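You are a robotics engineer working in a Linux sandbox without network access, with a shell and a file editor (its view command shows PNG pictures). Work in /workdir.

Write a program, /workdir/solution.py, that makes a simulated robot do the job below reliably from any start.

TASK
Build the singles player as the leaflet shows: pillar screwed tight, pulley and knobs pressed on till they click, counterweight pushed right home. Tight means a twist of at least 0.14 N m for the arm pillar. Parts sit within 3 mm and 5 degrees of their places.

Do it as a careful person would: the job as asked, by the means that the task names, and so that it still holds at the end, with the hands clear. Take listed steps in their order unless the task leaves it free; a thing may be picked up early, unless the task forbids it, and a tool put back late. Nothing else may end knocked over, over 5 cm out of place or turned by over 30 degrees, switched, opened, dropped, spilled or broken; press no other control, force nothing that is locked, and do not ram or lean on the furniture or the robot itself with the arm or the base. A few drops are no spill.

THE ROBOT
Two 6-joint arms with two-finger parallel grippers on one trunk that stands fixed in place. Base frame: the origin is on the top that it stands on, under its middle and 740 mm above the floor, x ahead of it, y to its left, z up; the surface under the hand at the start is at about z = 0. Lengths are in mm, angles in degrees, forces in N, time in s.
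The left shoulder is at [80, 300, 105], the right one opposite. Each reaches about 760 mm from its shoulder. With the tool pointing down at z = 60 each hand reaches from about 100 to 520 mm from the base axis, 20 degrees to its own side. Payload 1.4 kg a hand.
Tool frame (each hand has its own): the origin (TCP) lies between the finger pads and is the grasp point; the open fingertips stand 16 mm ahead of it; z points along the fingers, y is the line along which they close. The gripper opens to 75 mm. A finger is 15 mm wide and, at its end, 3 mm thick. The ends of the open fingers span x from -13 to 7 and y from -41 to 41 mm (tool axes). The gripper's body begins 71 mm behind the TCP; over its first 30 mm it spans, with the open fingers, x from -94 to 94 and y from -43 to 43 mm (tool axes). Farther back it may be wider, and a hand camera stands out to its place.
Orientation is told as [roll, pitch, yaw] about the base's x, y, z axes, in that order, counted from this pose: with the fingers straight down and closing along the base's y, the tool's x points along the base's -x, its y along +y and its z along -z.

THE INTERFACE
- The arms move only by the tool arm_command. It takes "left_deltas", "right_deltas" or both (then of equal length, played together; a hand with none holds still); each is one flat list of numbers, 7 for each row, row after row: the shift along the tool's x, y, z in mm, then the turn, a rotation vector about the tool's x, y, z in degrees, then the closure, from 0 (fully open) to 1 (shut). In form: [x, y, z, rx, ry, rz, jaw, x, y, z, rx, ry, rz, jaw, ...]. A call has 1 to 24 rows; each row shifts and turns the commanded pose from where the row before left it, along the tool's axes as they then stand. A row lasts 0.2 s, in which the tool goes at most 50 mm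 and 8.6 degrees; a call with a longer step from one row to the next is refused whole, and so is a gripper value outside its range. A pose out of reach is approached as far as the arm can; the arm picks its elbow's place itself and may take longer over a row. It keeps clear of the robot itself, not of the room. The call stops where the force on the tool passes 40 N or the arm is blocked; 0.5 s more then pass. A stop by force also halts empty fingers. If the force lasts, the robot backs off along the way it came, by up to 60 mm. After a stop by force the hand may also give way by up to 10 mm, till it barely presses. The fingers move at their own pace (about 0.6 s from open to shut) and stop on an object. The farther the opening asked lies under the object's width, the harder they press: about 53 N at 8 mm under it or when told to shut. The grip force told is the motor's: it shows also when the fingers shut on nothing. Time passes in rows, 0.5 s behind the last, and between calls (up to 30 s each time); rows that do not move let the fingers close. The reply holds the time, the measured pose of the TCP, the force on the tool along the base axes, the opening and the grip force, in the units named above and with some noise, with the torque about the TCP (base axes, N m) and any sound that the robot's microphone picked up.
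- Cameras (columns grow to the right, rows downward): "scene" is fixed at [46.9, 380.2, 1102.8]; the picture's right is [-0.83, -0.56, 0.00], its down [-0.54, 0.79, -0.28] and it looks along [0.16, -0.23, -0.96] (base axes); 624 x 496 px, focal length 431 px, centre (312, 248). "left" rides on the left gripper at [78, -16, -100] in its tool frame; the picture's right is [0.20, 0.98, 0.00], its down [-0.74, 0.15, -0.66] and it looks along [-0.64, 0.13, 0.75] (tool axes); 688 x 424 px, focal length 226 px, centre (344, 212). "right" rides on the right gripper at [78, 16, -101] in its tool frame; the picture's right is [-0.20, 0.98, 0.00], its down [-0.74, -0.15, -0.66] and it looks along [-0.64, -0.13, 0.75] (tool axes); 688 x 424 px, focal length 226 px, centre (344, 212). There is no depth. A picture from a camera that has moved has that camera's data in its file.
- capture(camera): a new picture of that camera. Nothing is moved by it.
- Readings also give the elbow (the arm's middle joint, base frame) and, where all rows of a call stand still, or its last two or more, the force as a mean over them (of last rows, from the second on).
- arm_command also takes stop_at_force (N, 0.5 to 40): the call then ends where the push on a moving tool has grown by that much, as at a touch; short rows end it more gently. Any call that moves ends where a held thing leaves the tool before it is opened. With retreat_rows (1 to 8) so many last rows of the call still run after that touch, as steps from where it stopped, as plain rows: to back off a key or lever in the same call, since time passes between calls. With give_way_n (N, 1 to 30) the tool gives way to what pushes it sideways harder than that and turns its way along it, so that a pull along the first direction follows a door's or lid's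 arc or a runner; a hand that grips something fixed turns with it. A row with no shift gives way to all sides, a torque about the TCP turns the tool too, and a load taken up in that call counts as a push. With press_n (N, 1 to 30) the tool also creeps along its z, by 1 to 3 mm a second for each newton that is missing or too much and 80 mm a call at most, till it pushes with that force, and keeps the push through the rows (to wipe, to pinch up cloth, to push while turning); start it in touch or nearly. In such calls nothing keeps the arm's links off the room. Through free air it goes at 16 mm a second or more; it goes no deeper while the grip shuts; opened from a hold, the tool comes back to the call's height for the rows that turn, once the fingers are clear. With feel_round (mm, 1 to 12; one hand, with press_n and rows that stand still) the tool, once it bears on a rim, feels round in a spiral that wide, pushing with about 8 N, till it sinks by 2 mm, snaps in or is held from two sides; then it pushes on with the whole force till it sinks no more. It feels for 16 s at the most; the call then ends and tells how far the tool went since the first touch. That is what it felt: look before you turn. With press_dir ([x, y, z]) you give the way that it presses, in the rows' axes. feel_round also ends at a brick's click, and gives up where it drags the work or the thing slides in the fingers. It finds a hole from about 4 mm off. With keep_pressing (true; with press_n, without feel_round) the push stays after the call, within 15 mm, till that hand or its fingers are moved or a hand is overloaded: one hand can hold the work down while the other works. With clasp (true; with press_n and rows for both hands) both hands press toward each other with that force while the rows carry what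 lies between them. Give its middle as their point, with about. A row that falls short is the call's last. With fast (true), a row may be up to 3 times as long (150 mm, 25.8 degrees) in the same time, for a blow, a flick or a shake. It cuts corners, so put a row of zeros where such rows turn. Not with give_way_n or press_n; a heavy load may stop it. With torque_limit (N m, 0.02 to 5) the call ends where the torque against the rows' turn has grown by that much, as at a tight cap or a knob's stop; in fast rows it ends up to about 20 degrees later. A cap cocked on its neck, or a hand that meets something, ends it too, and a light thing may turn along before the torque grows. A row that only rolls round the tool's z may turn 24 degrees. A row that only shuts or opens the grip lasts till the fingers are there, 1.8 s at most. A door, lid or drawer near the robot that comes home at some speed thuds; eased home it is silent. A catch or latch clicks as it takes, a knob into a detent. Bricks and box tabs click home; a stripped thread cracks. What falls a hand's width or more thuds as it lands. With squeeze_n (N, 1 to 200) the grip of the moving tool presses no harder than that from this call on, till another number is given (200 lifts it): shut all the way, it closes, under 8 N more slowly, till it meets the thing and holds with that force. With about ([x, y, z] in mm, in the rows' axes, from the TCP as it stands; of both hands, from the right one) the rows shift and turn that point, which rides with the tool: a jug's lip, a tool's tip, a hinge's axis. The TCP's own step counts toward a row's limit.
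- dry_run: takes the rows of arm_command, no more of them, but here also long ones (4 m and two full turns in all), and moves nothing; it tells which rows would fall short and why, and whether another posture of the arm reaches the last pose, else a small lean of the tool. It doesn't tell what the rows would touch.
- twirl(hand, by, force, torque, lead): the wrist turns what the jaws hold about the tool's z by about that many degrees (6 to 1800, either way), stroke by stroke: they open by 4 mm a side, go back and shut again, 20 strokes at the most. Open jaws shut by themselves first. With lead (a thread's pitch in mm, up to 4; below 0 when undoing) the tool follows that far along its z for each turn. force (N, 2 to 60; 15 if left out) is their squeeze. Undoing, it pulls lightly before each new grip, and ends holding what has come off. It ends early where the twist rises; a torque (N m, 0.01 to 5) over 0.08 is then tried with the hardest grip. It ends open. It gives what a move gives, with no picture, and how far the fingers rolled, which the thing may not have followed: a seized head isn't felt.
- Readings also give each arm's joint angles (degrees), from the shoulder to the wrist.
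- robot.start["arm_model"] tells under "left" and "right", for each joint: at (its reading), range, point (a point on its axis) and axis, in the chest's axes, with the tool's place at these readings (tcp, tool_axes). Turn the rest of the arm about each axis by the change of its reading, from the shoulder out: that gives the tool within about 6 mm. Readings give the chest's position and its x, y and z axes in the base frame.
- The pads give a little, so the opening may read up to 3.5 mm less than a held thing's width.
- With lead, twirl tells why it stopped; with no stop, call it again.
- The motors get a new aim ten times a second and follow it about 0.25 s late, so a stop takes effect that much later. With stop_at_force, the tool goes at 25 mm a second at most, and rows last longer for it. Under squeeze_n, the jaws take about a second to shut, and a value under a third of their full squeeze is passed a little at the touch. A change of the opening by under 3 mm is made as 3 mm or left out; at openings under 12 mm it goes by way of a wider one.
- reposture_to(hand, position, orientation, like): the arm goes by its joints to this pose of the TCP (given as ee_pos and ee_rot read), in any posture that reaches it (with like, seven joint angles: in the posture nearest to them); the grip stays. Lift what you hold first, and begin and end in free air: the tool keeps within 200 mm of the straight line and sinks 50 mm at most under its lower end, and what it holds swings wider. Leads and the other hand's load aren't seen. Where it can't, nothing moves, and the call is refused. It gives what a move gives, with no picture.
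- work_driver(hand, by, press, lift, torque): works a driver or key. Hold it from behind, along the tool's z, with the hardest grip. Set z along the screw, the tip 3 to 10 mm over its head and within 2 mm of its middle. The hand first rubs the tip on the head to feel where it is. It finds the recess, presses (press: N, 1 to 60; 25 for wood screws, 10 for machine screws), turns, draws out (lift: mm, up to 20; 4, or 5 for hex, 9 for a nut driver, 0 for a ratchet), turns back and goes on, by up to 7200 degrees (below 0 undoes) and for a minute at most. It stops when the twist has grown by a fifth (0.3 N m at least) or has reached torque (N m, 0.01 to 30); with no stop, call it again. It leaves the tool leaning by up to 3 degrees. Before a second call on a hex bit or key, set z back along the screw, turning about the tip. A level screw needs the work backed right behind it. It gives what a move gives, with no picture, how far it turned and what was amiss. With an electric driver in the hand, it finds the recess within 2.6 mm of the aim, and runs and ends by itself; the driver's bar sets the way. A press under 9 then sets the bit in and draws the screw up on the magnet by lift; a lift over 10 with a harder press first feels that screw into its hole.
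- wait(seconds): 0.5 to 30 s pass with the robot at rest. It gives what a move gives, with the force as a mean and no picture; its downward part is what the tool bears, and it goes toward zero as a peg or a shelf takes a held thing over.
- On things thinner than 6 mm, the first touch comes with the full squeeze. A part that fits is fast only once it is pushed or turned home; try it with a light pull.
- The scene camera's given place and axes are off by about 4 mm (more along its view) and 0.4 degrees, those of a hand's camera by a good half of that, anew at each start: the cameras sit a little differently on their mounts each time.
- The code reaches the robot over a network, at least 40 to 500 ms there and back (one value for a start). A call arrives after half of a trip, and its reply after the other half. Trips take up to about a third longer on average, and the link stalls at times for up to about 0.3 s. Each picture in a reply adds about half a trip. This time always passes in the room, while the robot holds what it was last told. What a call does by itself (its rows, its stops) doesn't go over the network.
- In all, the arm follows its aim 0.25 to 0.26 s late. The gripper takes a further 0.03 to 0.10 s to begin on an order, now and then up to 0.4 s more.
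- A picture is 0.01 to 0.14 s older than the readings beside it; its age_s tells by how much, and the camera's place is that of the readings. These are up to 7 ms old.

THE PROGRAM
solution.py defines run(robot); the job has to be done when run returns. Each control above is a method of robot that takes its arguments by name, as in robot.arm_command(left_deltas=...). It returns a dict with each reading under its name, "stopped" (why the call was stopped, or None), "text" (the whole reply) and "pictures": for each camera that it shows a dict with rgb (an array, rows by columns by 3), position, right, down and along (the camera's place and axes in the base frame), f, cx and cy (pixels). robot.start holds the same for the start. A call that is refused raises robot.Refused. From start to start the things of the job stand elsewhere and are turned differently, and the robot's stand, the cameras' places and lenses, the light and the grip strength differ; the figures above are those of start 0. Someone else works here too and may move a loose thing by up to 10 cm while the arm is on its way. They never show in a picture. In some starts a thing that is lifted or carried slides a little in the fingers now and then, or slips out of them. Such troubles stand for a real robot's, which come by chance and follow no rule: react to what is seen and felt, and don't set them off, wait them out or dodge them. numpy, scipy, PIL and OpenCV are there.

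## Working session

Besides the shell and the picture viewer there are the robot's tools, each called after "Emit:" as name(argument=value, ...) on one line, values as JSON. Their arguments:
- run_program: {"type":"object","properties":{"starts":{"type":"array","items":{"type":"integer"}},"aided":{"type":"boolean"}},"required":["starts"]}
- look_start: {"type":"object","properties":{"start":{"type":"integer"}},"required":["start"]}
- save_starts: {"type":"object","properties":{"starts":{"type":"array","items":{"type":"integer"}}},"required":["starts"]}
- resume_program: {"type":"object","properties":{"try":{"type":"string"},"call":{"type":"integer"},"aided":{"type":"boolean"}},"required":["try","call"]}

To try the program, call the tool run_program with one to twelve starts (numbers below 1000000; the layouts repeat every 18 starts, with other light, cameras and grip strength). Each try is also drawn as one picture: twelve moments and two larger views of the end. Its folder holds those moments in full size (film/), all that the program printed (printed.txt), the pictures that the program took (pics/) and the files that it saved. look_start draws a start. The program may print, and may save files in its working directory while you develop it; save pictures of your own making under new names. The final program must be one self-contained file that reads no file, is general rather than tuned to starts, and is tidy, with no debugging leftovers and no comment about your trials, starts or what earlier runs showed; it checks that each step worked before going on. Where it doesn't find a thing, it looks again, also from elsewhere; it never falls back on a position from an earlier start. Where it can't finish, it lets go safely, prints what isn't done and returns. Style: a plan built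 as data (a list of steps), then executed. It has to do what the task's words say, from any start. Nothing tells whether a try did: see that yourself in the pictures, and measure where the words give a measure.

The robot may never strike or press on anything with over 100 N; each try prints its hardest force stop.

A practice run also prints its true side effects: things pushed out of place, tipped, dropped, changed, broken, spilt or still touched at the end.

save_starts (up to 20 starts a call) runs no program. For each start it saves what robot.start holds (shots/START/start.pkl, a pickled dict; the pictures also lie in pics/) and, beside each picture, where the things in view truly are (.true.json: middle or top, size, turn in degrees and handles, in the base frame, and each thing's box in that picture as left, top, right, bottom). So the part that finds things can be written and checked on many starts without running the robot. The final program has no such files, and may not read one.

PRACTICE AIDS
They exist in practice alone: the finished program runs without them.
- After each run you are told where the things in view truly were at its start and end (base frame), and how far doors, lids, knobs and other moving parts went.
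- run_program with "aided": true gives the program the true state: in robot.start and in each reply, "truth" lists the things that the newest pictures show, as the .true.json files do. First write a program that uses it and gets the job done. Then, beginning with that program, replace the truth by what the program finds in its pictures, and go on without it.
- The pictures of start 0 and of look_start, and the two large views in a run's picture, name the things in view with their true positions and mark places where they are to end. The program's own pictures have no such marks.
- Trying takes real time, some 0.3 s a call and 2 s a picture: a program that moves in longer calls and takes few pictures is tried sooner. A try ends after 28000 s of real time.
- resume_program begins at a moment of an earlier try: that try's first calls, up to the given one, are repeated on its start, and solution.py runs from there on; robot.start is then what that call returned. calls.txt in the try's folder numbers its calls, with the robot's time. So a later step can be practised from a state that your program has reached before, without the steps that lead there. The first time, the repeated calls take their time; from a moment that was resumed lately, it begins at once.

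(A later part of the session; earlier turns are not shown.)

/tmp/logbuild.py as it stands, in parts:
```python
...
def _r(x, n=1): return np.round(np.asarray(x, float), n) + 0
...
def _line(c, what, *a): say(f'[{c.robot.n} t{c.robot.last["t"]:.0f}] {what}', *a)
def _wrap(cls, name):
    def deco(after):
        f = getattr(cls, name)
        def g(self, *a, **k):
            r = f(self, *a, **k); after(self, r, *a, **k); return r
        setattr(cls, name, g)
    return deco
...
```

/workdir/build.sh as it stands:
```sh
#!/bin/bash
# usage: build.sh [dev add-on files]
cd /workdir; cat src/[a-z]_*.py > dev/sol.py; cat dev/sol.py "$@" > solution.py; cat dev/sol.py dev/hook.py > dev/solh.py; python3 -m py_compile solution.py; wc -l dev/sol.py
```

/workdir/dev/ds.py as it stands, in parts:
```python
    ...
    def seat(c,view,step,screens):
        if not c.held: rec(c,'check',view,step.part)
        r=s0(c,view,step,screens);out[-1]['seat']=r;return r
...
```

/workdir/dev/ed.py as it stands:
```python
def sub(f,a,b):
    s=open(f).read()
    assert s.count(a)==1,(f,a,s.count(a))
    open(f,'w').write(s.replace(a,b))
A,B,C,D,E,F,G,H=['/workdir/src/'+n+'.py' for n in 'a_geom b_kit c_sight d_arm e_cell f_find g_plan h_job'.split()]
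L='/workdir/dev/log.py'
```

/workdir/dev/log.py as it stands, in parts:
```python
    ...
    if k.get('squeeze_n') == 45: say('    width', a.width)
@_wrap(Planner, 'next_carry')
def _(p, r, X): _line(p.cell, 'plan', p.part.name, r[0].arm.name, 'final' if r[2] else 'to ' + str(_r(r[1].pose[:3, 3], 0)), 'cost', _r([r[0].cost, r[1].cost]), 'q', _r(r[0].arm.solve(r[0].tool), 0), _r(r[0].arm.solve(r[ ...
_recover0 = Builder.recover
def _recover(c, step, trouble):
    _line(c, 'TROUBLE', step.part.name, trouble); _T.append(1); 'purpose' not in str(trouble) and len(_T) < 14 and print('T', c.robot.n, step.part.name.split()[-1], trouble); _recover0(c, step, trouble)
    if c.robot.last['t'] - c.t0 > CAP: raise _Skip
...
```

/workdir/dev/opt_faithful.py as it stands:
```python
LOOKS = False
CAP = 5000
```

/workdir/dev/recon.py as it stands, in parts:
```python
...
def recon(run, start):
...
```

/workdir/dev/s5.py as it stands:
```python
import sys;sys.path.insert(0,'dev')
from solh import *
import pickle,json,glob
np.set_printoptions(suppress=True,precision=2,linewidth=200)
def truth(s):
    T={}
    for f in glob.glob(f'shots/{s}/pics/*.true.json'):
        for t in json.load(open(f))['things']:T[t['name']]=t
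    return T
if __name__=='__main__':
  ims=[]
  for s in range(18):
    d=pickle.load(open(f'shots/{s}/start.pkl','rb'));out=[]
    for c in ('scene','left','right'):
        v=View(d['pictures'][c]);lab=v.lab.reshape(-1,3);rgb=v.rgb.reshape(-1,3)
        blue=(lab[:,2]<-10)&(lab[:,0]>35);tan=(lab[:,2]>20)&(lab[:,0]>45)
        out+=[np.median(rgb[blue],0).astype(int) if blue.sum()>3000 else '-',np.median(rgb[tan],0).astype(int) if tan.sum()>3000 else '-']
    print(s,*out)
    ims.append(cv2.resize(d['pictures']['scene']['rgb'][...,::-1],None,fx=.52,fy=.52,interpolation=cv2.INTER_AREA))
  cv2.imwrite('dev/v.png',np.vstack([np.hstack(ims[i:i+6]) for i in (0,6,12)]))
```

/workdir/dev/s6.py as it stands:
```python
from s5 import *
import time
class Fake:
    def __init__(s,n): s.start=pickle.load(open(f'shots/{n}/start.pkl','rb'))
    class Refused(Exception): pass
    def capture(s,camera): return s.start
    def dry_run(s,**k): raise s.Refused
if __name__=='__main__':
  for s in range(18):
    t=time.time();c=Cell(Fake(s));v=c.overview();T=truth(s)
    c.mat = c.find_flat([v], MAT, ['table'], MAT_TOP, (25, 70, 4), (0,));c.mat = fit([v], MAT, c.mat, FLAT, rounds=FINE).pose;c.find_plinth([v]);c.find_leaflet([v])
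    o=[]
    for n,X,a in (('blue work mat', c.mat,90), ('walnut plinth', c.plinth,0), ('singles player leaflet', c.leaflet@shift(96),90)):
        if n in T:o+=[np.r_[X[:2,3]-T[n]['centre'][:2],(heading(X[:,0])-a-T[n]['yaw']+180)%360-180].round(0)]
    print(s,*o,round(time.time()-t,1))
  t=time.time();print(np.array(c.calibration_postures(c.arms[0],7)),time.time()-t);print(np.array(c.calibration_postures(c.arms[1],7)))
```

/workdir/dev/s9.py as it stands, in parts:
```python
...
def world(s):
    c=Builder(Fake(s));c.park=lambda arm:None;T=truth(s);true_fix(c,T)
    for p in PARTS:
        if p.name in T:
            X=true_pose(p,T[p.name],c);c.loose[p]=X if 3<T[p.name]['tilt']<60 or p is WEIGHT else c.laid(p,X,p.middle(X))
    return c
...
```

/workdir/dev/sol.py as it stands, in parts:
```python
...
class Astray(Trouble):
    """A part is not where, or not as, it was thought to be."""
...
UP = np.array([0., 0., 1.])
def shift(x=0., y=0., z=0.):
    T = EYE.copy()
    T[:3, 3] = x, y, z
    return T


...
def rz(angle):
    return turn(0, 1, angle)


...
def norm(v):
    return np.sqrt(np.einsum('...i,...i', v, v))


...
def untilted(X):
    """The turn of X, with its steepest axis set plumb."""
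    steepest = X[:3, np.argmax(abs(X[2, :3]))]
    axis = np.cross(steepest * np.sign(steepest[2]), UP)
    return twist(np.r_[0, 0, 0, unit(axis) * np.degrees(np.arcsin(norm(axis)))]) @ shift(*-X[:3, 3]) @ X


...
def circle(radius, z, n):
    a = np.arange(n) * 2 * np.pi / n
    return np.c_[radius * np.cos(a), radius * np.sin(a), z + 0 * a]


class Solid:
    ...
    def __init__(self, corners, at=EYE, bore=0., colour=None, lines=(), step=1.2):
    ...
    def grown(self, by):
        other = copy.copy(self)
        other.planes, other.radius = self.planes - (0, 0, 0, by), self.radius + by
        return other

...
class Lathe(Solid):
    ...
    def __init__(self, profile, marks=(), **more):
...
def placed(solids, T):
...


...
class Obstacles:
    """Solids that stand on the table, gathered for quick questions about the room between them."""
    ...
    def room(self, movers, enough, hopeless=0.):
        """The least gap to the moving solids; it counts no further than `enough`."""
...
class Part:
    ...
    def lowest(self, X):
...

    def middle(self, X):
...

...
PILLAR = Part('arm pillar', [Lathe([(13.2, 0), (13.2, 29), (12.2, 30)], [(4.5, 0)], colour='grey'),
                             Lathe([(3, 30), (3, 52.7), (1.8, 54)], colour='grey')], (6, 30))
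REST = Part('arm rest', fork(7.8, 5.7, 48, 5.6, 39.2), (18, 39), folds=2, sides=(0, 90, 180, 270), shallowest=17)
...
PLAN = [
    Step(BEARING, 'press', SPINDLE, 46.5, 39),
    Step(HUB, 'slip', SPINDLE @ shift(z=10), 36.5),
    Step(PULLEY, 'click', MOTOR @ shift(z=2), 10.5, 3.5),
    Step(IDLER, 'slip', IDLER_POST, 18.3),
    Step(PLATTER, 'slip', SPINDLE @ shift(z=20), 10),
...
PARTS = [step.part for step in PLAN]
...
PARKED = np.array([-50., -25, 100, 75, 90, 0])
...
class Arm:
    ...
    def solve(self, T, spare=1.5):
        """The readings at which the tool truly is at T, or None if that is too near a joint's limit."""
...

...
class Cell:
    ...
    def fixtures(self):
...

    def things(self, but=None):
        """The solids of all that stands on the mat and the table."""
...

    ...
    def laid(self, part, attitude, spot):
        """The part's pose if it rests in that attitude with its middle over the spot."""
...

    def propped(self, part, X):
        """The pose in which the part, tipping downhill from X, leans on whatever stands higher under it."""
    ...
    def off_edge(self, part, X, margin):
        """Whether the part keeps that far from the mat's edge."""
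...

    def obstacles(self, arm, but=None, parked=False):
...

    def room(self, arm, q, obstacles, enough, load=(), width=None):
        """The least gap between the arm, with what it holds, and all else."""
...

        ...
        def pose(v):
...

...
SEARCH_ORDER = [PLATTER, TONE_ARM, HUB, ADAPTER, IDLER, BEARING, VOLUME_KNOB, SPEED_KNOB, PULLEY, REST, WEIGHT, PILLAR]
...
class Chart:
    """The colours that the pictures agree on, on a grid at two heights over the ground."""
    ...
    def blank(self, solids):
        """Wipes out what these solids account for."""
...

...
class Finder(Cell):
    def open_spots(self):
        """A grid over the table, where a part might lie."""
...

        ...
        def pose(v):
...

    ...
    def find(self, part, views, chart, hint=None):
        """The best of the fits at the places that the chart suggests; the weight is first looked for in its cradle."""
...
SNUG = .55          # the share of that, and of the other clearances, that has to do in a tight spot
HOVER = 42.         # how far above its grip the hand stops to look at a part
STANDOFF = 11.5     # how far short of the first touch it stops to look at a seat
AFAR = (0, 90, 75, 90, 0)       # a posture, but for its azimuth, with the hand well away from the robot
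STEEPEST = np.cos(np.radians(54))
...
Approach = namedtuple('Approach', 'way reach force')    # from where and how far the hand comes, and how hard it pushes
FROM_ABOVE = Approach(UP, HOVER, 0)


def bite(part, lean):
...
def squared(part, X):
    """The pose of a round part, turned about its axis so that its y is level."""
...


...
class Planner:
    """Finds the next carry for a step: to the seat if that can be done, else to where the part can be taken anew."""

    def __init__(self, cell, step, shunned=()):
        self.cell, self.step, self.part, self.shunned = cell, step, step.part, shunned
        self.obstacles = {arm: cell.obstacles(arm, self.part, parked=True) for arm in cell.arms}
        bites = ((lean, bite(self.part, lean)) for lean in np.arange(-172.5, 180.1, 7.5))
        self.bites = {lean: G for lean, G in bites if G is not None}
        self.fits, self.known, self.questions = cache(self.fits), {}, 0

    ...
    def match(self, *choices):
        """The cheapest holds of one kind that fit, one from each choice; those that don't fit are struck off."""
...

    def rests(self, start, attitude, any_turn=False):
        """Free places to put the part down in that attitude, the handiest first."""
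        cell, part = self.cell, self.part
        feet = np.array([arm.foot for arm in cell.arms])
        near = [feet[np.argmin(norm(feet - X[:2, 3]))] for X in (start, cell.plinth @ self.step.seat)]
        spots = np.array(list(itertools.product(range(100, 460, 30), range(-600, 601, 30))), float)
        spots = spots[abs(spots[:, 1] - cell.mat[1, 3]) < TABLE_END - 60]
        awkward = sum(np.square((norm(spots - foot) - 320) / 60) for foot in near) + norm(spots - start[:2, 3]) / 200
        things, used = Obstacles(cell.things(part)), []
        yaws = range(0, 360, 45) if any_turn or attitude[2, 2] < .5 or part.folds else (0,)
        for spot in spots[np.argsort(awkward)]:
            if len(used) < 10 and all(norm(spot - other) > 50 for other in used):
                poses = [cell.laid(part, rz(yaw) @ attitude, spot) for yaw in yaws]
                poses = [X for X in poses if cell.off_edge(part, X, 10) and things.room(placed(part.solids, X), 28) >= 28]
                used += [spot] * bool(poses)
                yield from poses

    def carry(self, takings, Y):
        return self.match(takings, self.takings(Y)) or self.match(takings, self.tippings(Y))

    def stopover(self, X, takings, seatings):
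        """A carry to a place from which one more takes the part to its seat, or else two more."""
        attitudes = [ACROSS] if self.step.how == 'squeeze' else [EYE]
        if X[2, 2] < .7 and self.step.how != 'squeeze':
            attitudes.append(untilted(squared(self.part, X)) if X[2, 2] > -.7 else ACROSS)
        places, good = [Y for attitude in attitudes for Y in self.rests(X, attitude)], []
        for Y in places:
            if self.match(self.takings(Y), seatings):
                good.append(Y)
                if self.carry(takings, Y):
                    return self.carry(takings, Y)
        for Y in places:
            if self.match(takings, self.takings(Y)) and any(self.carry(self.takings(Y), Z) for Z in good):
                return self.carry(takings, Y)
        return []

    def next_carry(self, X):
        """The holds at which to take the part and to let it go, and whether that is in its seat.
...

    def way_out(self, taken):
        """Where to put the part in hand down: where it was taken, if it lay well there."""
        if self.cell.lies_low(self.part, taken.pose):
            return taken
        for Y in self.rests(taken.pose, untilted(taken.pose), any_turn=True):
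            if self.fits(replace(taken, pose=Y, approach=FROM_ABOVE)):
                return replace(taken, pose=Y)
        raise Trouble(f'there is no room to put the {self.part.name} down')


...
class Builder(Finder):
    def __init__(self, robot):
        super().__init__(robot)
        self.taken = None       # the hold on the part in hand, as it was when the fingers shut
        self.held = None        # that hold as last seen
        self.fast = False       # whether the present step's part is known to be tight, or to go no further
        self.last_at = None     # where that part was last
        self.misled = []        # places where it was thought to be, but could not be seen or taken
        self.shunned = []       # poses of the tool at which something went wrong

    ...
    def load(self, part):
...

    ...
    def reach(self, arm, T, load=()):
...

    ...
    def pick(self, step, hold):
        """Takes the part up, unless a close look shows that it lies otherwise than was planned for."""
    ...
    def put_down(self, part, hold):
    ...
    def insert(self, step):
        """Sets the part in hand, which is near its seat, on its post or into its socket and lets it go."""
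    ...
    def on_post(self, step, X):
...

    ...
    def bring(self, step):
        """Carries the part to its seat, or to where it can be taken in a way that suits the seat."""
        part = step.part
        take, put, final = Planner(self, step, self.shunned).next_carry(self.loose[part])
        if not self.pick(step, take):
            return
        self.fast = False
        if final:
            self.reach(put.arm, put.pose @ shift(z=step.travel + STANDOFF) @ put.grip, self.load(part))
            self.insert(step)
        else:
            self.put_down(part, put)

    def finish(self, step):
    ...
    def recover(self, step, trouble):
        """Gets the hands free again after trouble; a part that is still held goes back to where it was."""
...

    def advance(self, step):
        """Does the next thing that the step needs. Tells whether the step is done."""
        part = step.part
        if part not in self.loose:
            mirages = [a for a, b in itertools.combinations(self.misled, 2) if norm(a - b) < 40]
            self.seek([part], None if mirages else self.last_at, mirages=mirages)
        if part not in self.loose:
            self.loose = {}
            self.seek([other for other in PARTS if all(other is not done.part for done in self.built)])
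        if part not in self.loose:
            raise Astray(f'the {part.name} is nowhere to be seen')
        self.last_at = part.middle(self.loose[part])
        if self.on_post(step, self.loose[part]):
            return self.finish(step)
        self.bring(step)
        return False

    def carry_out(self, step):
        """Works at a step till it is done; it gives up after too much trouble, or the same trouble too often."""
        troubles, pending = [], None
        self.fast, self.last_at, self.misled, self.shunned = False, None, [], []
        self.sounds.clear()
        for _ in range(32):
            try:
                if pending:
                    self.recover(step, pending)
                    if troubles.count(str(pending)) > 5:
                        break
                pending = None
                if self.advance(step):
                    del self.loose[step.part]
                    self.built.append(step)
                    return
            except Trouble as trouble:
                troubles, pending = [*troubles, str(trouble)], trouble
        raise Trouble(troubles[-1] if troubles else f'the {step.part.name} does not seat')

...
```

```bash
cd /workdir/dev; cat > hm1.py <<'E'
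from recon import *
import time
c, get, ns = recon('045_start320', 320)
print('plinth', c.plinth[:3, 3], 'mat', c.mat[:3, 3])
c.built = PLAN[:6]
V = [get(n) for n in (397, 400, 403, 409, 414, 417, 420)]
spots = c.open_spots(); spots = spots[norm(spots - (400, -40, 0)) < 200]
chart = Chart(c, V, spots)
for part in sorted(PARTS[6:], key=SEARCH_ORDER.index):
    merit, X, _ = c.find(part, V, chart)
    print(part.name, round(merit, 2), part.middle(X).round(1), X[:3, 2].round(2))
    c.loose[part] = X; chart.blank(placed(part.solids, X))
print('gap', Obstacles(placed(REST.solids, c.loose[REST])).room(placed(PILLAR.solids, c.loose[PILLAR]), 50))
for a in c.arms:
    a.q = PARKED.copy(); a.allows = lambda *a, **k: True
pickle.dump({p.name: X for p, X in c.loose.items()}, open('hm320.pkl', 'wb'))
def plan(step):
    t = time.time()
    try:
        take, put, final = Planner(c, step).next_carry(c.loose[step.part])
        print(step.part.name, 'ok', take.arm.name, 'ease', take.ease, 'sweep', take.sweep, 'final', final, round(time.time() - t, 1))
    except Trouble as e: print(step.part.name, e, round(time.time() - t, 1))
plan(PLAN[6]); plan(PLAN[7])
X = c.loose.pop(REST); plan(PLAN[6]); c.loose[REST] = X
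E
export OMP_NUM_THREADS=1 OPENBLAS_NUM_THREADS=1; time python3 hm1.py
```

```text
plinth [372.66 259.06  46.  ] mat [355.11 260.38   8.  ]
tone arm 0.83 [415.6  65.9  19. ] [-0. -0.  1.]
volume knob 0.87 [ 309.7 -116.7   17. ] [0. 0. 1.]
speed knob 0.91 [ 387.9 -100.3   17. ] [-0. -0.  1.]
arm rest 0.78 [451.1 -85.2  27.6] [-0.  0.  1.]
counterweight 0.77 [355.5 -14.7  22.6] [ 1.   -0.01  0.  ]
arm pillar 0.76 [475.2 -65.3  21.2] [-0.64  0.77 -0.  ]
gap 7.31376766444133
arm pillar no hand can take the arm pillar to its seat 0.8
arm rest ok left ease 1 sweep 0.0 final True 0.1
arm pillar ok left ease 1 sweep 0.0 final True 0.2
real	0m43.047s
user	0m41.220s
sys	0m0.519s
```

```bash
cd /workdir; grep -n "things(\|obstacles(\|next_carry\|Planner(" src/*.py | cut -c1-170; sed -n '/^class Obstacles/,/^def /p' src/a_geom.py; sed -n '/^class Solid/,/^class Box/p' src/a_geom.py | head -90; sed -n '/def cramped/,/def tool/p;/def allows/,/^$/p' src/d_arm.py | head -70; ls shots | tr '\n' ' '
```

```text
src/e_cell.py:50:    def things(self, but=None):
src/e_cell.py:95:    def obstacles(self, arm, but=None, parked=False):
src/e_cell.py:97:        return Obstacles([TABLE, *placed(MAT, self.mat), *self.things(but), *other])
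src/e_cell.py:108:        obstacles, ends = self.obstacles(arm), (arm.q, goal)
src/e_cell.py:221:        obstacles = self.obstacles(arm, parked=True)
src/e_cell.py:297:        self.mat = fit(self.views[::2], MAT, self.mat, FLAT, screens=self.things()).pose
src/f_find.py:116:        obstacles, chosen = {arm: self.obstacles(arm, parked=True) for arm in self.arms}, []
src/f_find.py:153:        if min(solid.gap(middle) for solid in self.things(part)) < -3:
src/f_find.py:162:        X, screens = self.laid(part, attitude, spot), self.things(part)
src/f_find.py:178:        things = self.things(part)
src/f_find.py:199:        showing = [view for view in views if view.sees(point[None], self.things())[0]]
src/f_find.py:242:            darkness = view.darkness(pose, self.things(part))
src/f_find.py:263:        screens = self.things(part)
src/g_plan.py:70:        self.obstacles = {arm: cell.obstacles(arm, self.part, parked=True) for arm in cell.arms}
src/g_plan.py:223:        things, used = Obstacles(cell.things(part)), []
src/g_plan.py:251:    def next_carry(self, X):
src/h_job.py:189:            if q is not None and self.room(arm, q, self.obstacles(arm, parked=True), 10) >= 10:
src/h_job.py:204:        if norm(change[:3]) > 9 or norm(change[3:]) > 11 or not Planner(self, step).fits(hold, .3):
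src/h_job.py:331:        stroke = Planner(self, step).strokes()
src/h_job.py:350:        hold = Planner(self, step, self.shunned).pinch(planned)
src/h_job.py:372:        planner = Planner(self, step, self.shunned)
src/h_job.py:389:        take, put, final = Planner(self, step, self.shunned).next_carry(self.loose[part])
src/h_job.py:432:            self.put_down(part, Planner(self, step).way_out(self.taken))
class Obstacles:
    """Solids that stand on the table, gathered for quick questions about the room between them."""

    def __init__(self, solids):
        self.solids = solids
        self.centres = np.array([s.centre for s in solids])
        self.radii = np.array([s.radius for s in solids])
        self.dots = [move(s.at, s.dots) for s in solids]

    def room(self, movers, enough, hopeless=0.):
        """The least gap to the moving solids; it counts no further than `enough`."""
        least = enough
        for mover in movers:
            dots = move(mover.at, mover.dots)
            for i in np.flatnonzero(mover.gap(self.centres) - self.radii < least):
                if self.solids[i].gap(mover.centre) - mover.radius < least:
                    least = min(least, self.solids[i].gap(dots).min(), mover.gap(self.dots[i]).min())
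                    if least < hopeless:
                        return least
        return least
class Solid:
    """A convex body, or a ring if it has a bore along its own z; `at` places it, and `lines` show on it."""

    def __init__(self, corners, at=EYE, bore=0., colour=None, lines=(), step=1.2):
        corners = np.asarray(corners, float)
        hull = ConvexHull(corners)
        self.at, self.bore, self.colour = at, bore, colour
        self.corners = corners[hull.vertices]
        self.planes = hull.equations[np.unique(hull.equations.round(3), axis=0, return_index=True)[1]]
        self.middle = (corners.min(0) + corners.max(0)) / 2
        self.centre, self.radius = move(at, self.middle), norm(corners - self.middle).max()
        creases = [corners[np.delete(face, k)] for i, face in enumerate(hull.simplices)
                   for k, j in enumerate(hull.neighbors[i])
                   if i < j and hull.equations[i, :3] @ hull.equations[j, :3] < .999]
        self.dots = np.vstack([self.corners, dotted(creases, max(3.5, self.radius / 12))[0]])
        self.rims = dotted(lines, step)

    def moved(self, T):
        other = copy.copy(self)
        other.at, other.centre = T @ self.at, move(T, self.centre)
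        return other

    def grown(self, by):
        other = copy.copy(self)
        other.planes, other.radius = self.planes - (0, 0, 0, by), self.radius + by
        return other

    def gap(self, points):
        """How far each point lies outside, at least."""
        p = unmove(self.at, points)
        gaps = (p @ self.planes[:, :3].T + self.planes[:, 3]).max(-1)
        return np.maximum(gaps, self.bore - norm(p[..., :2])) if self.bore else gaps

    def hides(self, eye, points, grow=0.):
        """Which points this body screens from the eye."""
        eye = unmove(self.at, eye)
        rays = unmove(self.at, points) - eye
        far = norm(rays)
        rays /= far[:, None]
        to = self.middle - eye
        near = np.flatnonzero(to @ to - (rays @ to) ** 2 < (self.radius + grow) ** 2)
        hidden = np.zeros(len(points), bool)
        if len(near):
            rays = rays[near]
            slope = rays @ self.planes[:, :3].T
            meet = (grow - .05 - self.planes[:, :3] @ eye - self.planes[:, 3]) / (slope + 1e-12)
            enter = np.where(slope < 0, meet, 0).max(1)
            leave = np.minimum(np.where(slope >= 0, meet, 1e9).min(1), far[near] - .3)
            widest = np.maximum(*(norm((eye + rays * t[:, None])[:, :2]) for t in (enter, leave)))
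            hidden[near] = (enter < leave) & (widest >= self.bore - grow)
        return hidden

    def limbs(self, eye):
        """The lines of the outline that depend on where it is seen from."""
        return []

    def edges(self, eye):
        points, ways = dotted(self.limbs(unmove(self.at, eye)), 1.2)
        return (move(self.at, np.vstack([self.rims[0], points])),
                np.vstack([self.rims[1], ways]) @ self.at[:3, :3].T)


class Lathe(Solid):
    """A turned body, given by (radius, z) pairs; marks are further circles that show."""

    def __init__(self, profile, marks=(), **more):
        widest = max(r for r, _ in profile)
        sides = 12 if widest < 5 else 24 if widest < 50 else 48
        super().__init__(np.vstack([circle(r, z, sides) for r, z in profile]), **more)
        self.profile = profile
        rims = np.vstack([circle(r, z, int(14 + 24 * np.sqrt(max(r - 2, 0)))) for r, z in [*profile, *marks]])
        self.rims = rims, unit(np.cross(UP, rims))
        if self.bore:
            self.dots = np.vstack([self.dots, *(circle(self.bore, z, 48) for _, z in profile)])

    def limbs(self, eye):
        lines = []
        for (r0, z0), (r1, z1) in zip(self.profile, self.profile[1:]):
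            cosine = (r0 + (r1 - r0) * (eye[2] - z0) / (z1 - z0)) / max(norm(eye[:2]), 1e-6)
            if abs(cosine) < 1 and z1 - z0 > 2.5:
                for side in (1, -1):
                    T = rz(heading(eye) + side * np.degrees(np.arccos(cosine)))
                    lines.append(move(T, [(r0, 0, z0), (r1, 0, z1)]))
        return lines


class Box(Solid):
    def allows(self, path, last):
        """Whether the robot, which keeps well clear of itself, would go through the path's last postures."""
        picks = np.unique(np.linspace(0, len(path) - 1, 20).round().astype(int))
        aims = [self.aim, *(self.frames(path[i])[-1] for i in picks)]
        rows = [[*untwist(inv(a) @ b), 1 - self.jaw / OPEN] for a, b in zip(aims, aims[1:])]
        try:
            text = self.robot.dry_run(**{self.name + '_deltas': np.ravel(rows).tolist()})['text']
        except self.robot.Refused:
            return True
        short = re.search(r'short: row ([\d, ]+)', text)
        return not short or picks[int(re.findall(r'\d+', short[1])[-1]) - 1] < len(path) - last

    def cramped(self, q):
        """Whether the hand comes near the arm's own foot or the mast."""
        hand, links = self.body(q, OPEN)
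        return Obstacles(links[:2] + MAST).room(hand, 36, 36) < 36

    def drive(self, path, strain=None, **options):
        """Takes the joints along a path, leading each by its play and, in touch, by the strain that it is to bear."""
        lead, at = np.clip(self.joints(self.aim) - self.q + self.droop - self.strain, -PLAY, PLAY) - self.droop, self.q
        self.strain = np.zeros(6) if strain is None else strain
        way, run, aims = np.zeros(6), np.zeros(6), []
        for q in path:
            moving = abs(q - at) > .04
            now = np.where(moving, np.sign(q - at), way)
            run = np.where(now == way, run, 0) + moving * abs(q - at)
            lead = np.where(moving, now * PLAY - self.droop, lead)
            way, at = now, np.where(moving, q, at)
            aims.append(self.frames(np.clip(at + lead + self.strain, LOW + .2, HIGH - .2))[-1])
        done = self.send(aims, **options)
        if done and strain is None:
            self.droop += .4 * (run > .8) * (self.q - self.joints(self.aim) + way * PLAY - self.droop)
        return done

    def nudge(self, goal):
        """A small correction, made with the joints that can make it most exactly."""
        now = self.tool()
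        lead = self.joints(self.aim) - self.q + self.droop
        J = np.array([untwist(inv(now) @ self.tool(self.q + row)) for row in np.eye(6)]).T
        scale = np.array([1, 1, 1, .6, .6, .8])
        J, miss = J * scale[:, None], untwist(inv(now) @ goal) * scale
        best = None
        for used in itertools.product((0, 1), repeat=6):
            A = J * used
            change = np.linalg.solve(A.T @ A + .3 * np.eye(6), A.T @ miss)
            doubt = np.where(lead * np.sign(change) > .3 * PLAY, .1, .2)
            cost = np.square(miss - A @ change).sum() + np.square(A * doubt).sum()
            if best is None or cost < best[0]:
                best = cost, change
        way = np.sign(best[1])
        lead = np.where(way == 0, np.clip(lead, -.5 * PLAY, .5 * PLAY), way * np.maximum(lead * way, .65 * PLAY))
        if not self.send([self.frames(np.clip(self.q + best[1] + lead - self.droop, LOW + .2, HIGH - .2))[-1]]):
            raise Trouble(f'the {self.name} arm was stopped')

    def straight(self, goal, start=None, step=20.):
        """The joints' path for a straight move, or None if it leaves the arm's reach."""
        start = self.tool() if start is None else start
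        v, swing = untwist(inv(start) @ goal), abs(self.joints(goal) - self.joints(start)).max()
        n = int(max(norm(v[:3]) / step, norm(v[3:]) / 5, swing / 3.5)) + 1
        path = [self.solve(start @ twist(v * t), .3) for t in np.r_[np.arange(1, n) / n, 1 - .2 / n, 1]]
        return None if any(q is None for q in path) else path

    def strain_for(self, force, q):
        """How far the command must lead each joint for the tool to push with that force."""
        levers = np.array([self.tool(q + row)[:3, 3] for row in np.eye(6)]) - self.tool(q)[:3, 3]
        return np.degrees(np.degrees(levers / 1000) @ force / STIFFNESS)

    def glide(self, goal, step=20., force=None):
        """Moves the tool straight to the goal, pushing there with the force if one is given."""
        path = self.straight(goal, step=step)
0 1 10 11 12 13 14 15 16 17 2 268 3 304 320 4 5 6 7 8 9 
```

```bash
cd /workdir/dev; grep -l "next_carry" *.py | tr '\n' ' '; echo; cat ds.py | head -60; echo ----; cat drop.py | head -40; cat lint.py | head -40
```

```text
clean_037.py clean_042.py clean_045.py dw.py dx.py fall.py h_job_old.py hm1.py log.py ly.py s9.py sol.py solh.py w3.py 
"""replays a try with the solution it ran with and stores the close pictures"""
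import sys,os,pickle,importlib.util
os.makedirs('/tmp/ds',exist_ok=True)
sol,runs=sys.argv[1],sys.argv[2:]
for run in runs:
    os.chdir('/tmp/ds')
    spec=importlib.util.spec_from_file_location('solx',sol);S=importlib.util.module_from_spec(spec);sys.modules['solx']=S;spec.loader.exec_module(S)
    S.say=lambda *a,**k:None;S.print=lambda *a,**k:None
    R=S.Replay('/workdir/runs/'+run);out=[]
    def rec(c,kind,view,part,**k):
        out.append(dict(kind=kind,n=c.robot.n,part=part.name,arm=view.arm.name,q=view.q,width=view.width,rgb=view.rgb,names=view.names,T=view.T,f=view.focal,centre=view.centre,tool=view.arm.tool(view.q),errors=view.arm.errors,mount=view.arm.mount,
           plinth=c.plinth,mat=c.mat,leaflet=c.leaflet,loose={p.name:X for p,X in c.loose.items()},built=[s.part.name for s in c.built],truth=dict(c.robot.truth),taken=c.taken and (c.taken.grip,c.taken.pose),held=c.held and c.held.grip,**k))
    i0,s0,st0=S.Builder.inspect,S.Builder.sight_seat,S.Finder.study
    def insp(c,view,part,screens=()):
        rec(c,'both' if screens else 'held',view,part);r=i0(c,view,part,screens);out[-1]['est']=r.pose;return r
    def seat(c,view,step,screens):
        if not c.held: rec(c,'check',view,step.part)
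        r=s0(c,view,step,screens);out[-1]['seat']=r;return r
    def study(c,view,part):
        rec(c,'study',view,part);st0(c,view,part);out[-1]['est']=c.loose[part]
    S.Builder.inspect,S.Builder.sight_seat,S.Finder.study=insp,seat,study
    try: S.run(R)
    except BaseException as e: print(run,'ended',repr(e)[:80],R.i,len(R.log))
    pickle.dump(out,open(f'/workdir/dev/ds/{run}.pkl','wb'));print(run,len(out))
----

# ======== development: lets parts fall on purpose to try the recovery
CAP = 750
_DROPS = {PLATTER: 2, PILLAR: 2, TONE_ARM: 1}; _ARMED = []; _RNG = []
_reach0 = Builder.reach
def _reach(c, arm, T, load=()):
    if not _RNG:
        _RNG.append(np.random.default_rng(int(abs(c.plinth[0, 3] * 1000))))
        _DROPS[[BEARING, HUB, PULLEY, IDLER, ADAPTER, REST, WEIGHT, VOLUME_KNOB, SPEED_KNOB][_RNG[0].integers(9)]] = 1
    part = _NOW[-1]
    if not len(load) or not _DROPS.get(part): return _reach0(c, arm, T, load)
    _DROPS[part] -= 1
    q = arm.solve(T, .5); c.park(c.other(arm)); path = joint_path(arm, c.route(arm, q, load), 36, 7)
    k = int(_RNG[0].integers(1, len(path)))
    if arm.drive(path[:k]):
        arm.jaw = arm.width + 8; arm.drive(path[k:k + 3]); arm.grip(0); arm.recentre()
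    _line(c, 'DROPPED', part.name, k, 'of', len(path), _r(arm.tool()[:3, 3], 0)); raise Trouble('dropped on purpose')
Builder.reach = _reach
_NOW = []
def _carry2(c, step):
    _NOW.append(step.part); c.robot.checkpoint(c); c.t0 = c.robot.last['t']
    needs = {HUB: [0], PLATTER: [1], ADAPTER: [4], TONE_ARM: [6, 7], WEIGHT: [8]}.get(step.part, [])
    if any(PLAN[i] not in c.built for i in needs) or c.t0 > 3000: return print('LEFT OUT', step.part.name)
    try: _carry0(c, step)
    except (_Skip, Trouble) as e:
        print('FAILED', step.part.name, e); say('FAILED', step.part.name, e)
        if c.held: raise Trouble('held')
Builder.carry_out = _carry2
import ast,sys,builtins,re
src=open(sys.argv[1]).read();t=ast.parse(src)
stored=set(dir(builtins));loaded=set();attrs_def=set();attrs_use=set()
for n in ast.walk(t):
    if isinstance(n,ast.Name): (loaded if isinstance(n.ctx,ast.Load) else stored).add(n.id)
    elif isinstance(n,(ast.FunctionDef,ast.ClassDef)): stored.add(n.name);attrs_def.add(n.name)
    elif isinstance(n,ast.arg): stored.add(n.arg)
    elif isinstance(n,ast.alias): stored.add((n.asname or n.name).split('.')[0])
    elif isinstance(n,ast.ExceptHandler) and n.name: stored.add(n.name)
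    elif isinstance(n,ast.Attribute): (attrs_use if isinstance(n.ctx,ast.Load) else attrs_def).add(n.attr)
    if isinstance(n,ast.AnnAssign): attrs_def.add(n.target.id)
print('undefined',loaded-stored)
print('unused',sorted((stored|attrs_def)-set(dir(builtins))-loaded-attrs_use))
own={n.attr for n in ast.walk(t) if isinstance(n,ast.Attribute) and isinstance(n.value,ast.Name) and n.value.id in('self','arm','cell','part','step','hold','view','builder')}
print('attributes never set',sorted(own-attrs_def))
print('long lines',[i+1 for i,l in enumerate(src.split('\n')) if len(l)>125])
```

```bash
cd /workdir; cp -r src dev/src_045; cd dev; python3 - <<'E'
from ed import *
sub(E, '''    def things(self, but=None):
        """The solids of all that stands on the mat and the table."""
        return self.fixtures() + [solid for part, X in self.loose.items() if part is not but
''', '''    def things(self, *but):
        """The solids of all that stands on the mat and the table."""
        return self.fixtures() + [solid for part, X in self.loose.items() if part not in but
''')
sub(E, 'def obstacles(self, arm, but=None, parked=False):', 'def obstacles(self, arm, *but, parked=False):')
sub(E, '*self.things(but), *other]', '*self.things(*but), *other]')
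sub(G, '''AFAR = (''', '''ELBOW_ROOM = 70.    # from how far off another part may be in the hand's way
AFAR = (''')
sub(G, '''FROM_ABOVE = Approach(UP, HOVER, 0)
''', '''FROM_ABOVE = Approach(UP, HOVER, 0)
Carry = namedtuple('Carry', 'step take put final')      # the holds at both ends, and whether it ends in the seat
''')
sub(G, '''    def __init__(self, cell, step, shunned=()):
        self.cell, self.step, self.part, self.shunned = cell, step, step.part, shunned
        self.obstacles = {arm: cell.obstacles(arm, self.part, parked=True) for arm in cell.arms}
''', '''    def __init__(self, cell, step, shunned=(), ignored=()):
        self.cell, self.step, self.part, self.shunned = cell, step, step.part, shunned
        self.obstacles = {arm: cell.obstacles(arm, self.part, *ignored, parked=True) for arm in cell.arms}
''')
sub(G, 'def rests(self, start, attitude, any_turn=False):', 'def rests(self, start, attitude, barred=(), any_turn=False):')
sub(G, 'things, used = Obstacles(cell.things(part)), []', 'things, used = Obstacles([*cell.things(part), *barred]), []')
sub(G, '''    def carry(self, takings, Y):
''', '''    def transfer(self, takings, Y):
''')
sub(G, '''    def stopover(self, X, takings, seatings):
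        """A carry to a place from which one more takes the part to its seat, or else two more."""
''', '''    def stopover(self, X, takings, seatings, barred):
        """The holds of a carry to a place from which one more takes the part to its seat, or else two more."""
''')
sub(G, 'for Y in self.rests(X, attitude)], []', 'for Y in self.rests(X, attitude, barred)], []')
s = open(G).read().replace('self.carry(', 'self.transfer('); open(G, 'w').write(s)
a = s.index('    def next_carry(self, X):'); b = s.index('    def way_out(self, taken):')
s = s[:a] + '''    def next_carry(self, barred=()):
        """The part's next carry, if there is one; with a barred zone, it only serves to get the part out of that zone.

        Where the hand has no room right over the part, the fingers sweep it out, and it is laid down first.
        """
        X, seatings = self.cell.loose[self.part], self.seatings()
        for ease, asides in ((1, (0,)), (SNUG, (0,)), (SNUG, (1, -1))):
            takings = self.takings(X, ease, asides)
            direct = not barred and not any(asides) and self.match(takings, seatings)
            holds = direct or self.match(takings) and self.stopover(X, takings, seatings, barred)
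            if holds:
                return Carry(self.step, *holds, bool(direct))
        return None

    def clearing(self):
        """A carry that sets aside a loose part which keeps the hands from this one."""
        cell, own = self.cell, placed(self.part.solids, self.cell.loose[self.part])
        gaps = {part: Obstacles(own).room(placed(part.solids, X), ELBOW_ROOM) for part, X in cell.loose.items()}
        near = sorted((part for part in gaps if part is not self.part and gaps[part] < ELBOW_ROOM), key=gaps.get)

        def free_without(parts):
            return bool(parts and Planner(cell, self.step, self.shunned, parts).next_carry())

        for part in [part for part in near if free_without([part])] or near * free_without(near):
            planner = Planner(cell, PLAN[PARTS.index(part)], self.shunned)
            carry = planner.next_carry(barred=[solid.grown(ELBOW_ROOM) for solid in own])
            if carry:
                return carry
        raise Astray(f'no hand can take the {self.part.name} to its seat')

''' + s[b:]
open(G, 'w').write(s)

sub(H, '''        self.taken = None       # the hold''', '''        self.in_work = None     # the step whose part is being dealt with: the present one, or one that is in its way
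        self.taken = None       # the hold''')
sub(H, '''        """Carries the part to its seat, or to where it can be taken in a way that suits the seat."""
        part = step.part
        take, put, final = Planner(self, step, self.shunned).next_carry(self.loose[part])
        if not self.pick(step, take):
            return
        self.fast = False
        if final:
            self.reach(put.arm, put.pose @ shift(z=step.travel + STANDOFF) @ put.grip, self.load(part))
            self.insert(step)
        else:
            self.put_down(part, put)
''', '''        """Carries the part to its seat, or to where it can be taken in a way that suits the seat, or makes room for it."""
        planner = Planner(self, step, self.shunned)
        step, take, put, final = planner.next_carry() or planner.clearing()
        self.turn_to(step)
        if not self.pick(step, take):
            return
        self.fast = False
        if final:
            self.reach(put.arm, put.pose @ shift(z=step.travel + STANDOFF) @ put.grip, self.load(step.part))
            self.insert(step)
        else:
            self.put_down(step.part, put)
''')
sub(H, '''    def advance(self, step):
        """Does the next thing that the step needs. Tells whether the step is done."""
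        part = step.part
        if part not in self.loose:
''', '''    def turn_to(self, step):
        """Turns to the step's part, and looks for it if its place is not known."""
        self.in_work, part = step, step.part
        if part not in self.loose:
''')
sub(H, '''        self.last_at = part.middle(self.loose[part])
        if self.on_post(step, self.loose[part]):
''', '''        self.last_at = part.middle(self.loose[part])

    def advance(self, step):
        """Does the next thing that the step needs. Tells whether the step is done."""
        self.turn_to(self.in_work)
        self.turn_to(step)
        if self.on_post(step, self.loose[step.part]):
''')
sub(H, '''        self.fast, self.last_at, self.misled, self.shunned = False, None, [], []
''', '''        self.in_work, self.fast, self.last_at, self.misled, self.shunned = step, False, None, [], []
''')
sub(H, 'self.recover(step, pending)', 'self.recover(self.in_work, pending)')
sub(H, "# whether the present step's part is known to be tight, or to go no further", "# whether the part in work is known to be tight, or to go no further")
sub(L, '''@_wrap(Planner, 'next_carry')
def _(p, r, X): _line(p.cell, 'plan', p.part.name, r[0].arm.name, 'final' if r[2] else 'to ' + str(_r(r[1].pose[:3, 3], 0)), 'cost', _r([r[0].cost, r[1].cost]), 'q', _r(r[0].arm.solve(r[0].tool), 0), _r(r[0].arm.solve(r[1].tool), 0))
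''', '''@_wrap(Planner, 'next_carry')
def _(p, r, barred=()):
    if r is None: return _line(p.cell, 'plan', p.part.name, 'NONE')
    r = r[1:]; _line(p.cell, 'plan', 'ASIDE' * bool(barred), p.part.name, r[0].arm.name, 'final' if r[2] else 'to ' + str(_r(r[1].pose[:3, 3], 0)), 'cost', _r([r[0].cost, r[1].cost]), 'ease', r[0].ease, 'sweep', _r(r[0].sweep), 'q', _r(r[0].arm.solve(r[0].tool), 0), _r(r[0].arm.solve(r[1].tool), 0))
''')
E
cd /workdir; ./build.sh; python3 dev/lint.py dev/sol.py; cp dev/clean_045.py solution.py; cat dev/ly.py | head -50; echo ----; cat dev/s9.py | head -60
```

```text
2323 dev/sol.py
undefined set()
unused ['_']
attributes never set ['LEVELS', 'PITCH']
long lines []
from why import *
c,d=cell('039_start235',477)
st=PLAN[7]
P=Planner(c,st)
print({k:(untwist(v)[:3].round(1)) for k,v in P.bites.items()})
S=P.seatings(); print('seat kinds',sorted(S))
for att in REST.attitudes():
  for yaw in (97,):
    X=c.laid(REST,rz(yaw)@att,np.array([248.,-16]))
    P=Planner(c,st); t=P.takings(X)
    print('axis',X[:3,2].round(1),'x',X[:3,0].round(1),'kinds',[(k,round(v[0].cost,1),P.fits(v[0])) for k,v in t.items()])
    try: r=P.next_carry(X); print(r[2], r[1].pose[:3,3])
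    except Trouble as e: print(e)
----
from s6 import *
def world(s):
    c=Builder(Fake(s));c.park=lambda arm:None;T=truth(s);true_fix(c,T)
    for p in PARTS:
        if p.name in T:
            X=true_pose(p,T[p.name],c);c.loose[p]=X if 3<T[p.name]['tilt']<60 or p is WEIGHT else c.laid(p,X,p.middle(X))
    return c
def lean(h): T=h.tool;return int(round(np.degrees(np.arcsin(T[2,0]))))
if __name__=='__main__':
  for s in map(int,sys.argv[1:]):
    c=world(s);out=[];t=time.time()
    for st in PLAN:
        o=st.part.name.split()[-1][:5]+':'
        if st.part in c.loose:
          for n in range(4):
            try: a,b,fin=Planner(c,st).next_carry(c.loose[st.part])
            except Trouble as e: o+='!!'+str(e);break
            o+=f'{a.arm.name[0].upper()}{lean(a)}/{lean(b)}'+('' if fin else f'@{b.pose[0,3]:.0f},{b.pose[1,3]:.0f}>')
            if fin:break
            X=b.pose;c.loose[st.part]=c.laid(st.part,untilted(squared(st.part,X) if X[2,2]<.7 else X),st.part.middle(X))
          try:
            if st.how=='squeeze': h=Planner(c,st).pinch(19);o+=f'+{h.arm.name[0]}{lean(h)}'
            if st.how=='screw': h=Planner(c,st).strokes();o+=f'+{h[0].arm.name[0]}{lean(h[0])}x{len(h)}'
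          except Trouble as e: o+='!!'+str(e)
          del c.loose[st.part]
        c.built.append(st);out.append(o)
    print(s,*out,round(time.time()-t))
```

```bash
cd /workdir/dev; cat > mc.py <<'E'
from s9 import *
import collections
rng = np.random.default_rng(int(sys.argv[1])); N = int(sys.argv[2])
tally = collections.Counter(); t0 = time.time()
def lay(c, part, X): c.loose[part] = c.laid(part, untilted(squared(part, X) if X[2, 2] < .7 else X), part.middle(X))
for s in map(int, sys.argv[3:]):
    c = world(s)
    for st in PLAN:
        part = st.part
        if part in c.loose:
            base = dict(c.loose)
            for k in range(N):
                c.loose = dict(base); X0 = base[part]
                for _ in range(60):
                    d = rng.uniform(40, 100) * circle(1, 0, 360)[rng.integers(360)]
                    att = rz(rng.uniform(-40, 40)) @ (untilted(X0) if abs(X0[2, 2]) > .7 else untilted(squared(part, X0)))
                    X = c.laid(part, att, part.middle(X0) + d)
                    if part.lowest(X) > 9 or X[0, 3] < 20 or abs(X[1, 3] - c.mat[1, 3]) > 560: continue
                    X = c.propped(part, X) if not c.off_edge(part, X, 0) else X
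                    gap = Obstacles(c.things(part)).room(placed(part.solids, X), 40)
                    if gap > 5: break
                else: continue
                c.loose[part] = X; o = ''; res = 'plain'; t = time.time()
                for n in range(8):
                    P = Planner(c, st)
                    try: r = P.next_carry() or P.clearing()
                    except Trouble as e: res = 'FAIL'; o += ' ' + str(e)[:22]; break
                    if r.step is not st: res = 'cleared'; o += f' {r.step.part.name}->{r.put.pose[:2, 3].round()} ease {r.take.ease} sw {r.take.sweep:.0f}'
                    elif r.take.sweep and res == 'plain': res = 'swept'
                    if r.final: break
                    lay(c, r.step.part, r.put.pose)
                else: res = 'LOOP'
                tally[res] += 1
                if res not in ('plain', 'swept'):
                    fix = Obstacles(c.fixtures()).room(placed(part.solids, X), 99)
                    print(s, part.name, res, 'at', part.middle(X).round(), 'gap', round(gap), 'fixt', round(fix), o, round(time.time() - t), 's', flush=True)
            c.loose = base; del c.loose[part]
        c.built.append(st)
    print('layout', s, dict(tally), round(time.time() - t0), flush=True)
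E
export OMP_NUM_THREADS=1 OPENBLAS_NUM_THREADS=1; (timeout 550 python3 mc.py 1 4 14 0 2 4 6 8 10 12 16 > mc_a.txt 2>&1 &) ; timeout 550 python3 mc.py 2 4 1 3 5 7 9 11 13 15 17 > mc_b.txt 2>&1; cat mc_a.txt mc_b.txt
```

```text
Traceback (most recent call last):
  File "/workdir/dev/mc.py", line 7, in <module>
    c = world(s)
  File "/workdir/dev/s9.py", line 3, in world
    c=Builder(Fake(s));c.park=lambda arm:None;T=truth(s);true_fix(c,T)
              ~~~~^^^
  File "/workdir/dev/s6.py", line 4, in __init__
    def __init__(s,n): s.start=pickle.load(open(f'shots/{n}/start.pkl','rb'))
                                           ~~~~^^^^^^^^^^^^^^^^^^^^^^^^^^^^^
FileNotFoundError: [Errno 2] No such file or directory: 'shots/14/start.pkl'
Traceback (most recent call last):
  File "/workdir/dev/mc.py", line 7, in <module>
    c = world(s)
  File "/workdir/dev/s9.py", line 3, in world
    c=Builder(Fake(s));c.park=lambda arm:None;T=truth(s);true_fix(c,T)
              ~~~~^^^
  File "/workdir/dev/s6.py", line 4, in __init__
    def __init__(s,n): s.start=pickle.load(open(f'shots/{n}/start.pkl','rb'))
                                           ~~~~^^^^^^^^^^^^^^^^^^^^^^^^^^^^^
FileNotFoundError: [Errno 2] No such file or directory: 'shots/1/start.pkl'
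```

```bash
cd /workdir; cat dev/s6.py | head -20; export OMP_NUM_THREADS=1 OPENBLAS_NUM_THREADS=1; (timeout 550 python3 dev/mc.py 1 4 14 0 2 4 6 8 10 12 16 > dev/mc_a.txt 2>&1 &) ; timeout 550 python3 dev/mc.py 2 4 1 3 5 7 9 11 13 15 17 > dev/mc_b.txt 2>&1; cat dev/mc_a.txt dev/mc_b.txt
```

```text
from s5 import *
import time
class Fake:
    def __init__(s,n): s.start=pickle.load(open(f'shots/{n}/start.pkl','rb'))
    class Refused(Exception): pass
    def capture(s,camera): return s.start
    def dry_run(s,**k): raise s.Refused
if __name__=='__main__':
  for s in range(18):
    t=time.time();c=Cell(Fake(s));v=c.overview();T=truth(s)
    c.mat = c.find_flat([v], MAT, ['table'], MAT_TOP, (25, 70, 4), (0,));c.mat = fit([v], MAT, c.mat, FLAT, rounds=FINE).pose;c.find_plinth([v]);c.find_leaflet([v])
    o=[]
    for n,X,a in (('blue work mat', c.mat,90), ('walnut plinth', c.plinth,0), ('singles player leaflet', c.leaflet@shift(96),90)):
        if n in T:o+=[np.r_[X[:2,3]-T[n]['centre'][:2],(heading(X[:,0])-a-T[n]['yaw']+180)%360-180].round(0)]
    print(s,*o,round(time.time()-t,1))
  t=time.time();print(np.array(c.calibration_postures(c.arms[0],7)),time.time()-t);print(np.array(c.calibration_postures(c.arms[1],7)))
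layout 14 {'plain': 43, 'swept': 1} 13
layout 0 {'plain': 90, 'swept': 2} 29
layout 2 {'plain': 134, 'swept': 2} 61
4 arm pillar FAIL at [ 526. -182.   13.] gap 40 fixt 99  no hand can take the a 1 s
layout 4 {'plain': 181, 'swept': 2, 'FAIL': 1} 76
layout 6 {'plain': 228, 'swept': 3, 'FAIL': 1} 107
8 arm pillar cleared at [ 490. -591.   22.] gap 15 fixt 99  arm rest->[ 340. -450.] ease 1 sw 0 2 s
layout 8 {'plain': 274, 'swept': 4, 'FAIL': 1, 'cleared': 1} 125
layout 10 {'plain': 318, 'swept': 4, 'FAIL': 1, 'cleared': 1} 135
12 tone arm FAIL at [471. 133.  19.] gap 9 fixt 9  no hand can take the t 0 s
layout 12 {'plain': 365, 'swept': 4, 'FAIL': 2, 'cleared': 1} 160
layout 16 {'plain': 413, 'swept': 4, 'FAIL': 2, 'cleared': 1} 174
1 arm pillar cleared at [502.  66.  27.] gap 24 fixt 24  tone arm->[250.  30.] ease 1 sw 0 24 s
layout 1 {'plain': 47, 'cleared': 1} 45
3 brass bearing FAIL at [133. 311.   5.] gap 16 fixt 16  no hand can take the b 3 s
3 arm pillar cleared at [ 474. -191.   14.] gap 40 fixt 57  speed knob->[190.   0.] ease 1 sw 0 3 s
layout 3 {'plain': 93, 'cleared': 2, 'FAIL': 1} 70
layout 5 {'plain': 141, 'cleared': 2, 'FAIL': 1} 92
layout 7 {'plain': 189, 'cleared': 2, 'FAIL': 1} 117
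layout 9 {'plain': 237, 'cleared': 2, 'FAIL': 1} 137
11 arm pillar cleared at [ 482. -564.   21.] gap 5 fixt 81  arm rest->[ 310. -510.] ease 1 sw 0 1 s
layout 11 {'plain': 284, 'cleared': 3, 'FAIL': 1} 150
layout 13 {'plain': 332, 'cleared': 3, 'FAIL': 1} 169
layout 15 {'plain': 380, 'cleared': 3, 'FAIL': 1} 200
layout 17 {'plain': 428, 'cleared': 3, 'FAIL': 1} 212
```

```bash
cd /workdir; ./build.sh dev/hook.py dev/log.py dev/opt_faithful.py
```

```text
2323 dev/sol.py
```

Emit:
run_program(starts=[320], aided=false)

```text
start 320: the program ran to its end; ended at 1255 s after 704 calls; force stops 0; side effects: none; picture: runs/047_start320/film.png
truly, at the start (base frame, mm): walnut plinth middle [372.0, 258.0, 51.0], turned -169.0 degrees; brass bearing middle [192.0, 426.0, 10.0], turned -20.0 degrees; platter hub middle [235.0, 559.0, 18.0], turned 52.0 degrees; idler wheel middle [216.0, -102.0, 17.0], turned 156.0 degrees; spoked platter middle [409.0, 607.0, 13.0], turned 64.0 degrees; singles adapter middle [151.0, -14.0, 7.0], turned -118.0 degrees; arm rest middle [450.0, -85.0, 32.0], turned -90.0 degrees; tone arm middle [358.0, 61.0, 19.0], turned -90.0 degrees; counterweight middle [355.0, -15.0, 23.0], turned -90.0 degrees; motor pulley middle [64.0, 516.0, 8.0], turned -17.0 degrees; arm pillar middle [419.0, 3.0, 21.0], turned -43.0 degrees; speed knob middle [387.0, -100.0, 17.0], turned 12.0 degrees; volume knob middle [310.0, -116.0, 17.0], turned 82.0 degrees; blue work mat middle [355.0, 260.0, 7.0], turned -90.0 degrees; singles player leaflet middle [635.0, 260.0, 133.0], turned -90.0 degrees
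truly, at the end (base frame, mm): walnut plinth middle [372.0, 258.0, 51.0], turned -170.0 degrees; idler wheel middle [446.0, 235.0, 55.0], turned -166.0 degrees; spoked platter middle [410.0, 260.0, 71.0], turned 12.0 degrees; singles adapter middle [411.0, 260.0, 83.0], turned -44.0 degrees; arm rest middle [268.0, 271.0, 70.0], turned -170.0 degrees; tone arm middle [269.0, 238.0, 89.0], turned -169.0 degrees; counterweight middle [289.0, 158.0, 90.0], turned -169.0 degrees; arm pillar middle [284.0, 183.0, 75.0], turned -149.0 degrees; speed knob middle [467.0, 363.0, 56.0], turned 83.0 degrees; volume knob middle [313.0, 332.0, 56.0], turned 154.0 degrees; blue work mat middle [355.0, 260.0, 7.0], turned -90.0 degrees
T 505 arm the tone arm is not where it was
calls 704 pictures 106 wall 2099 cpu 98 sim 1255.0
```

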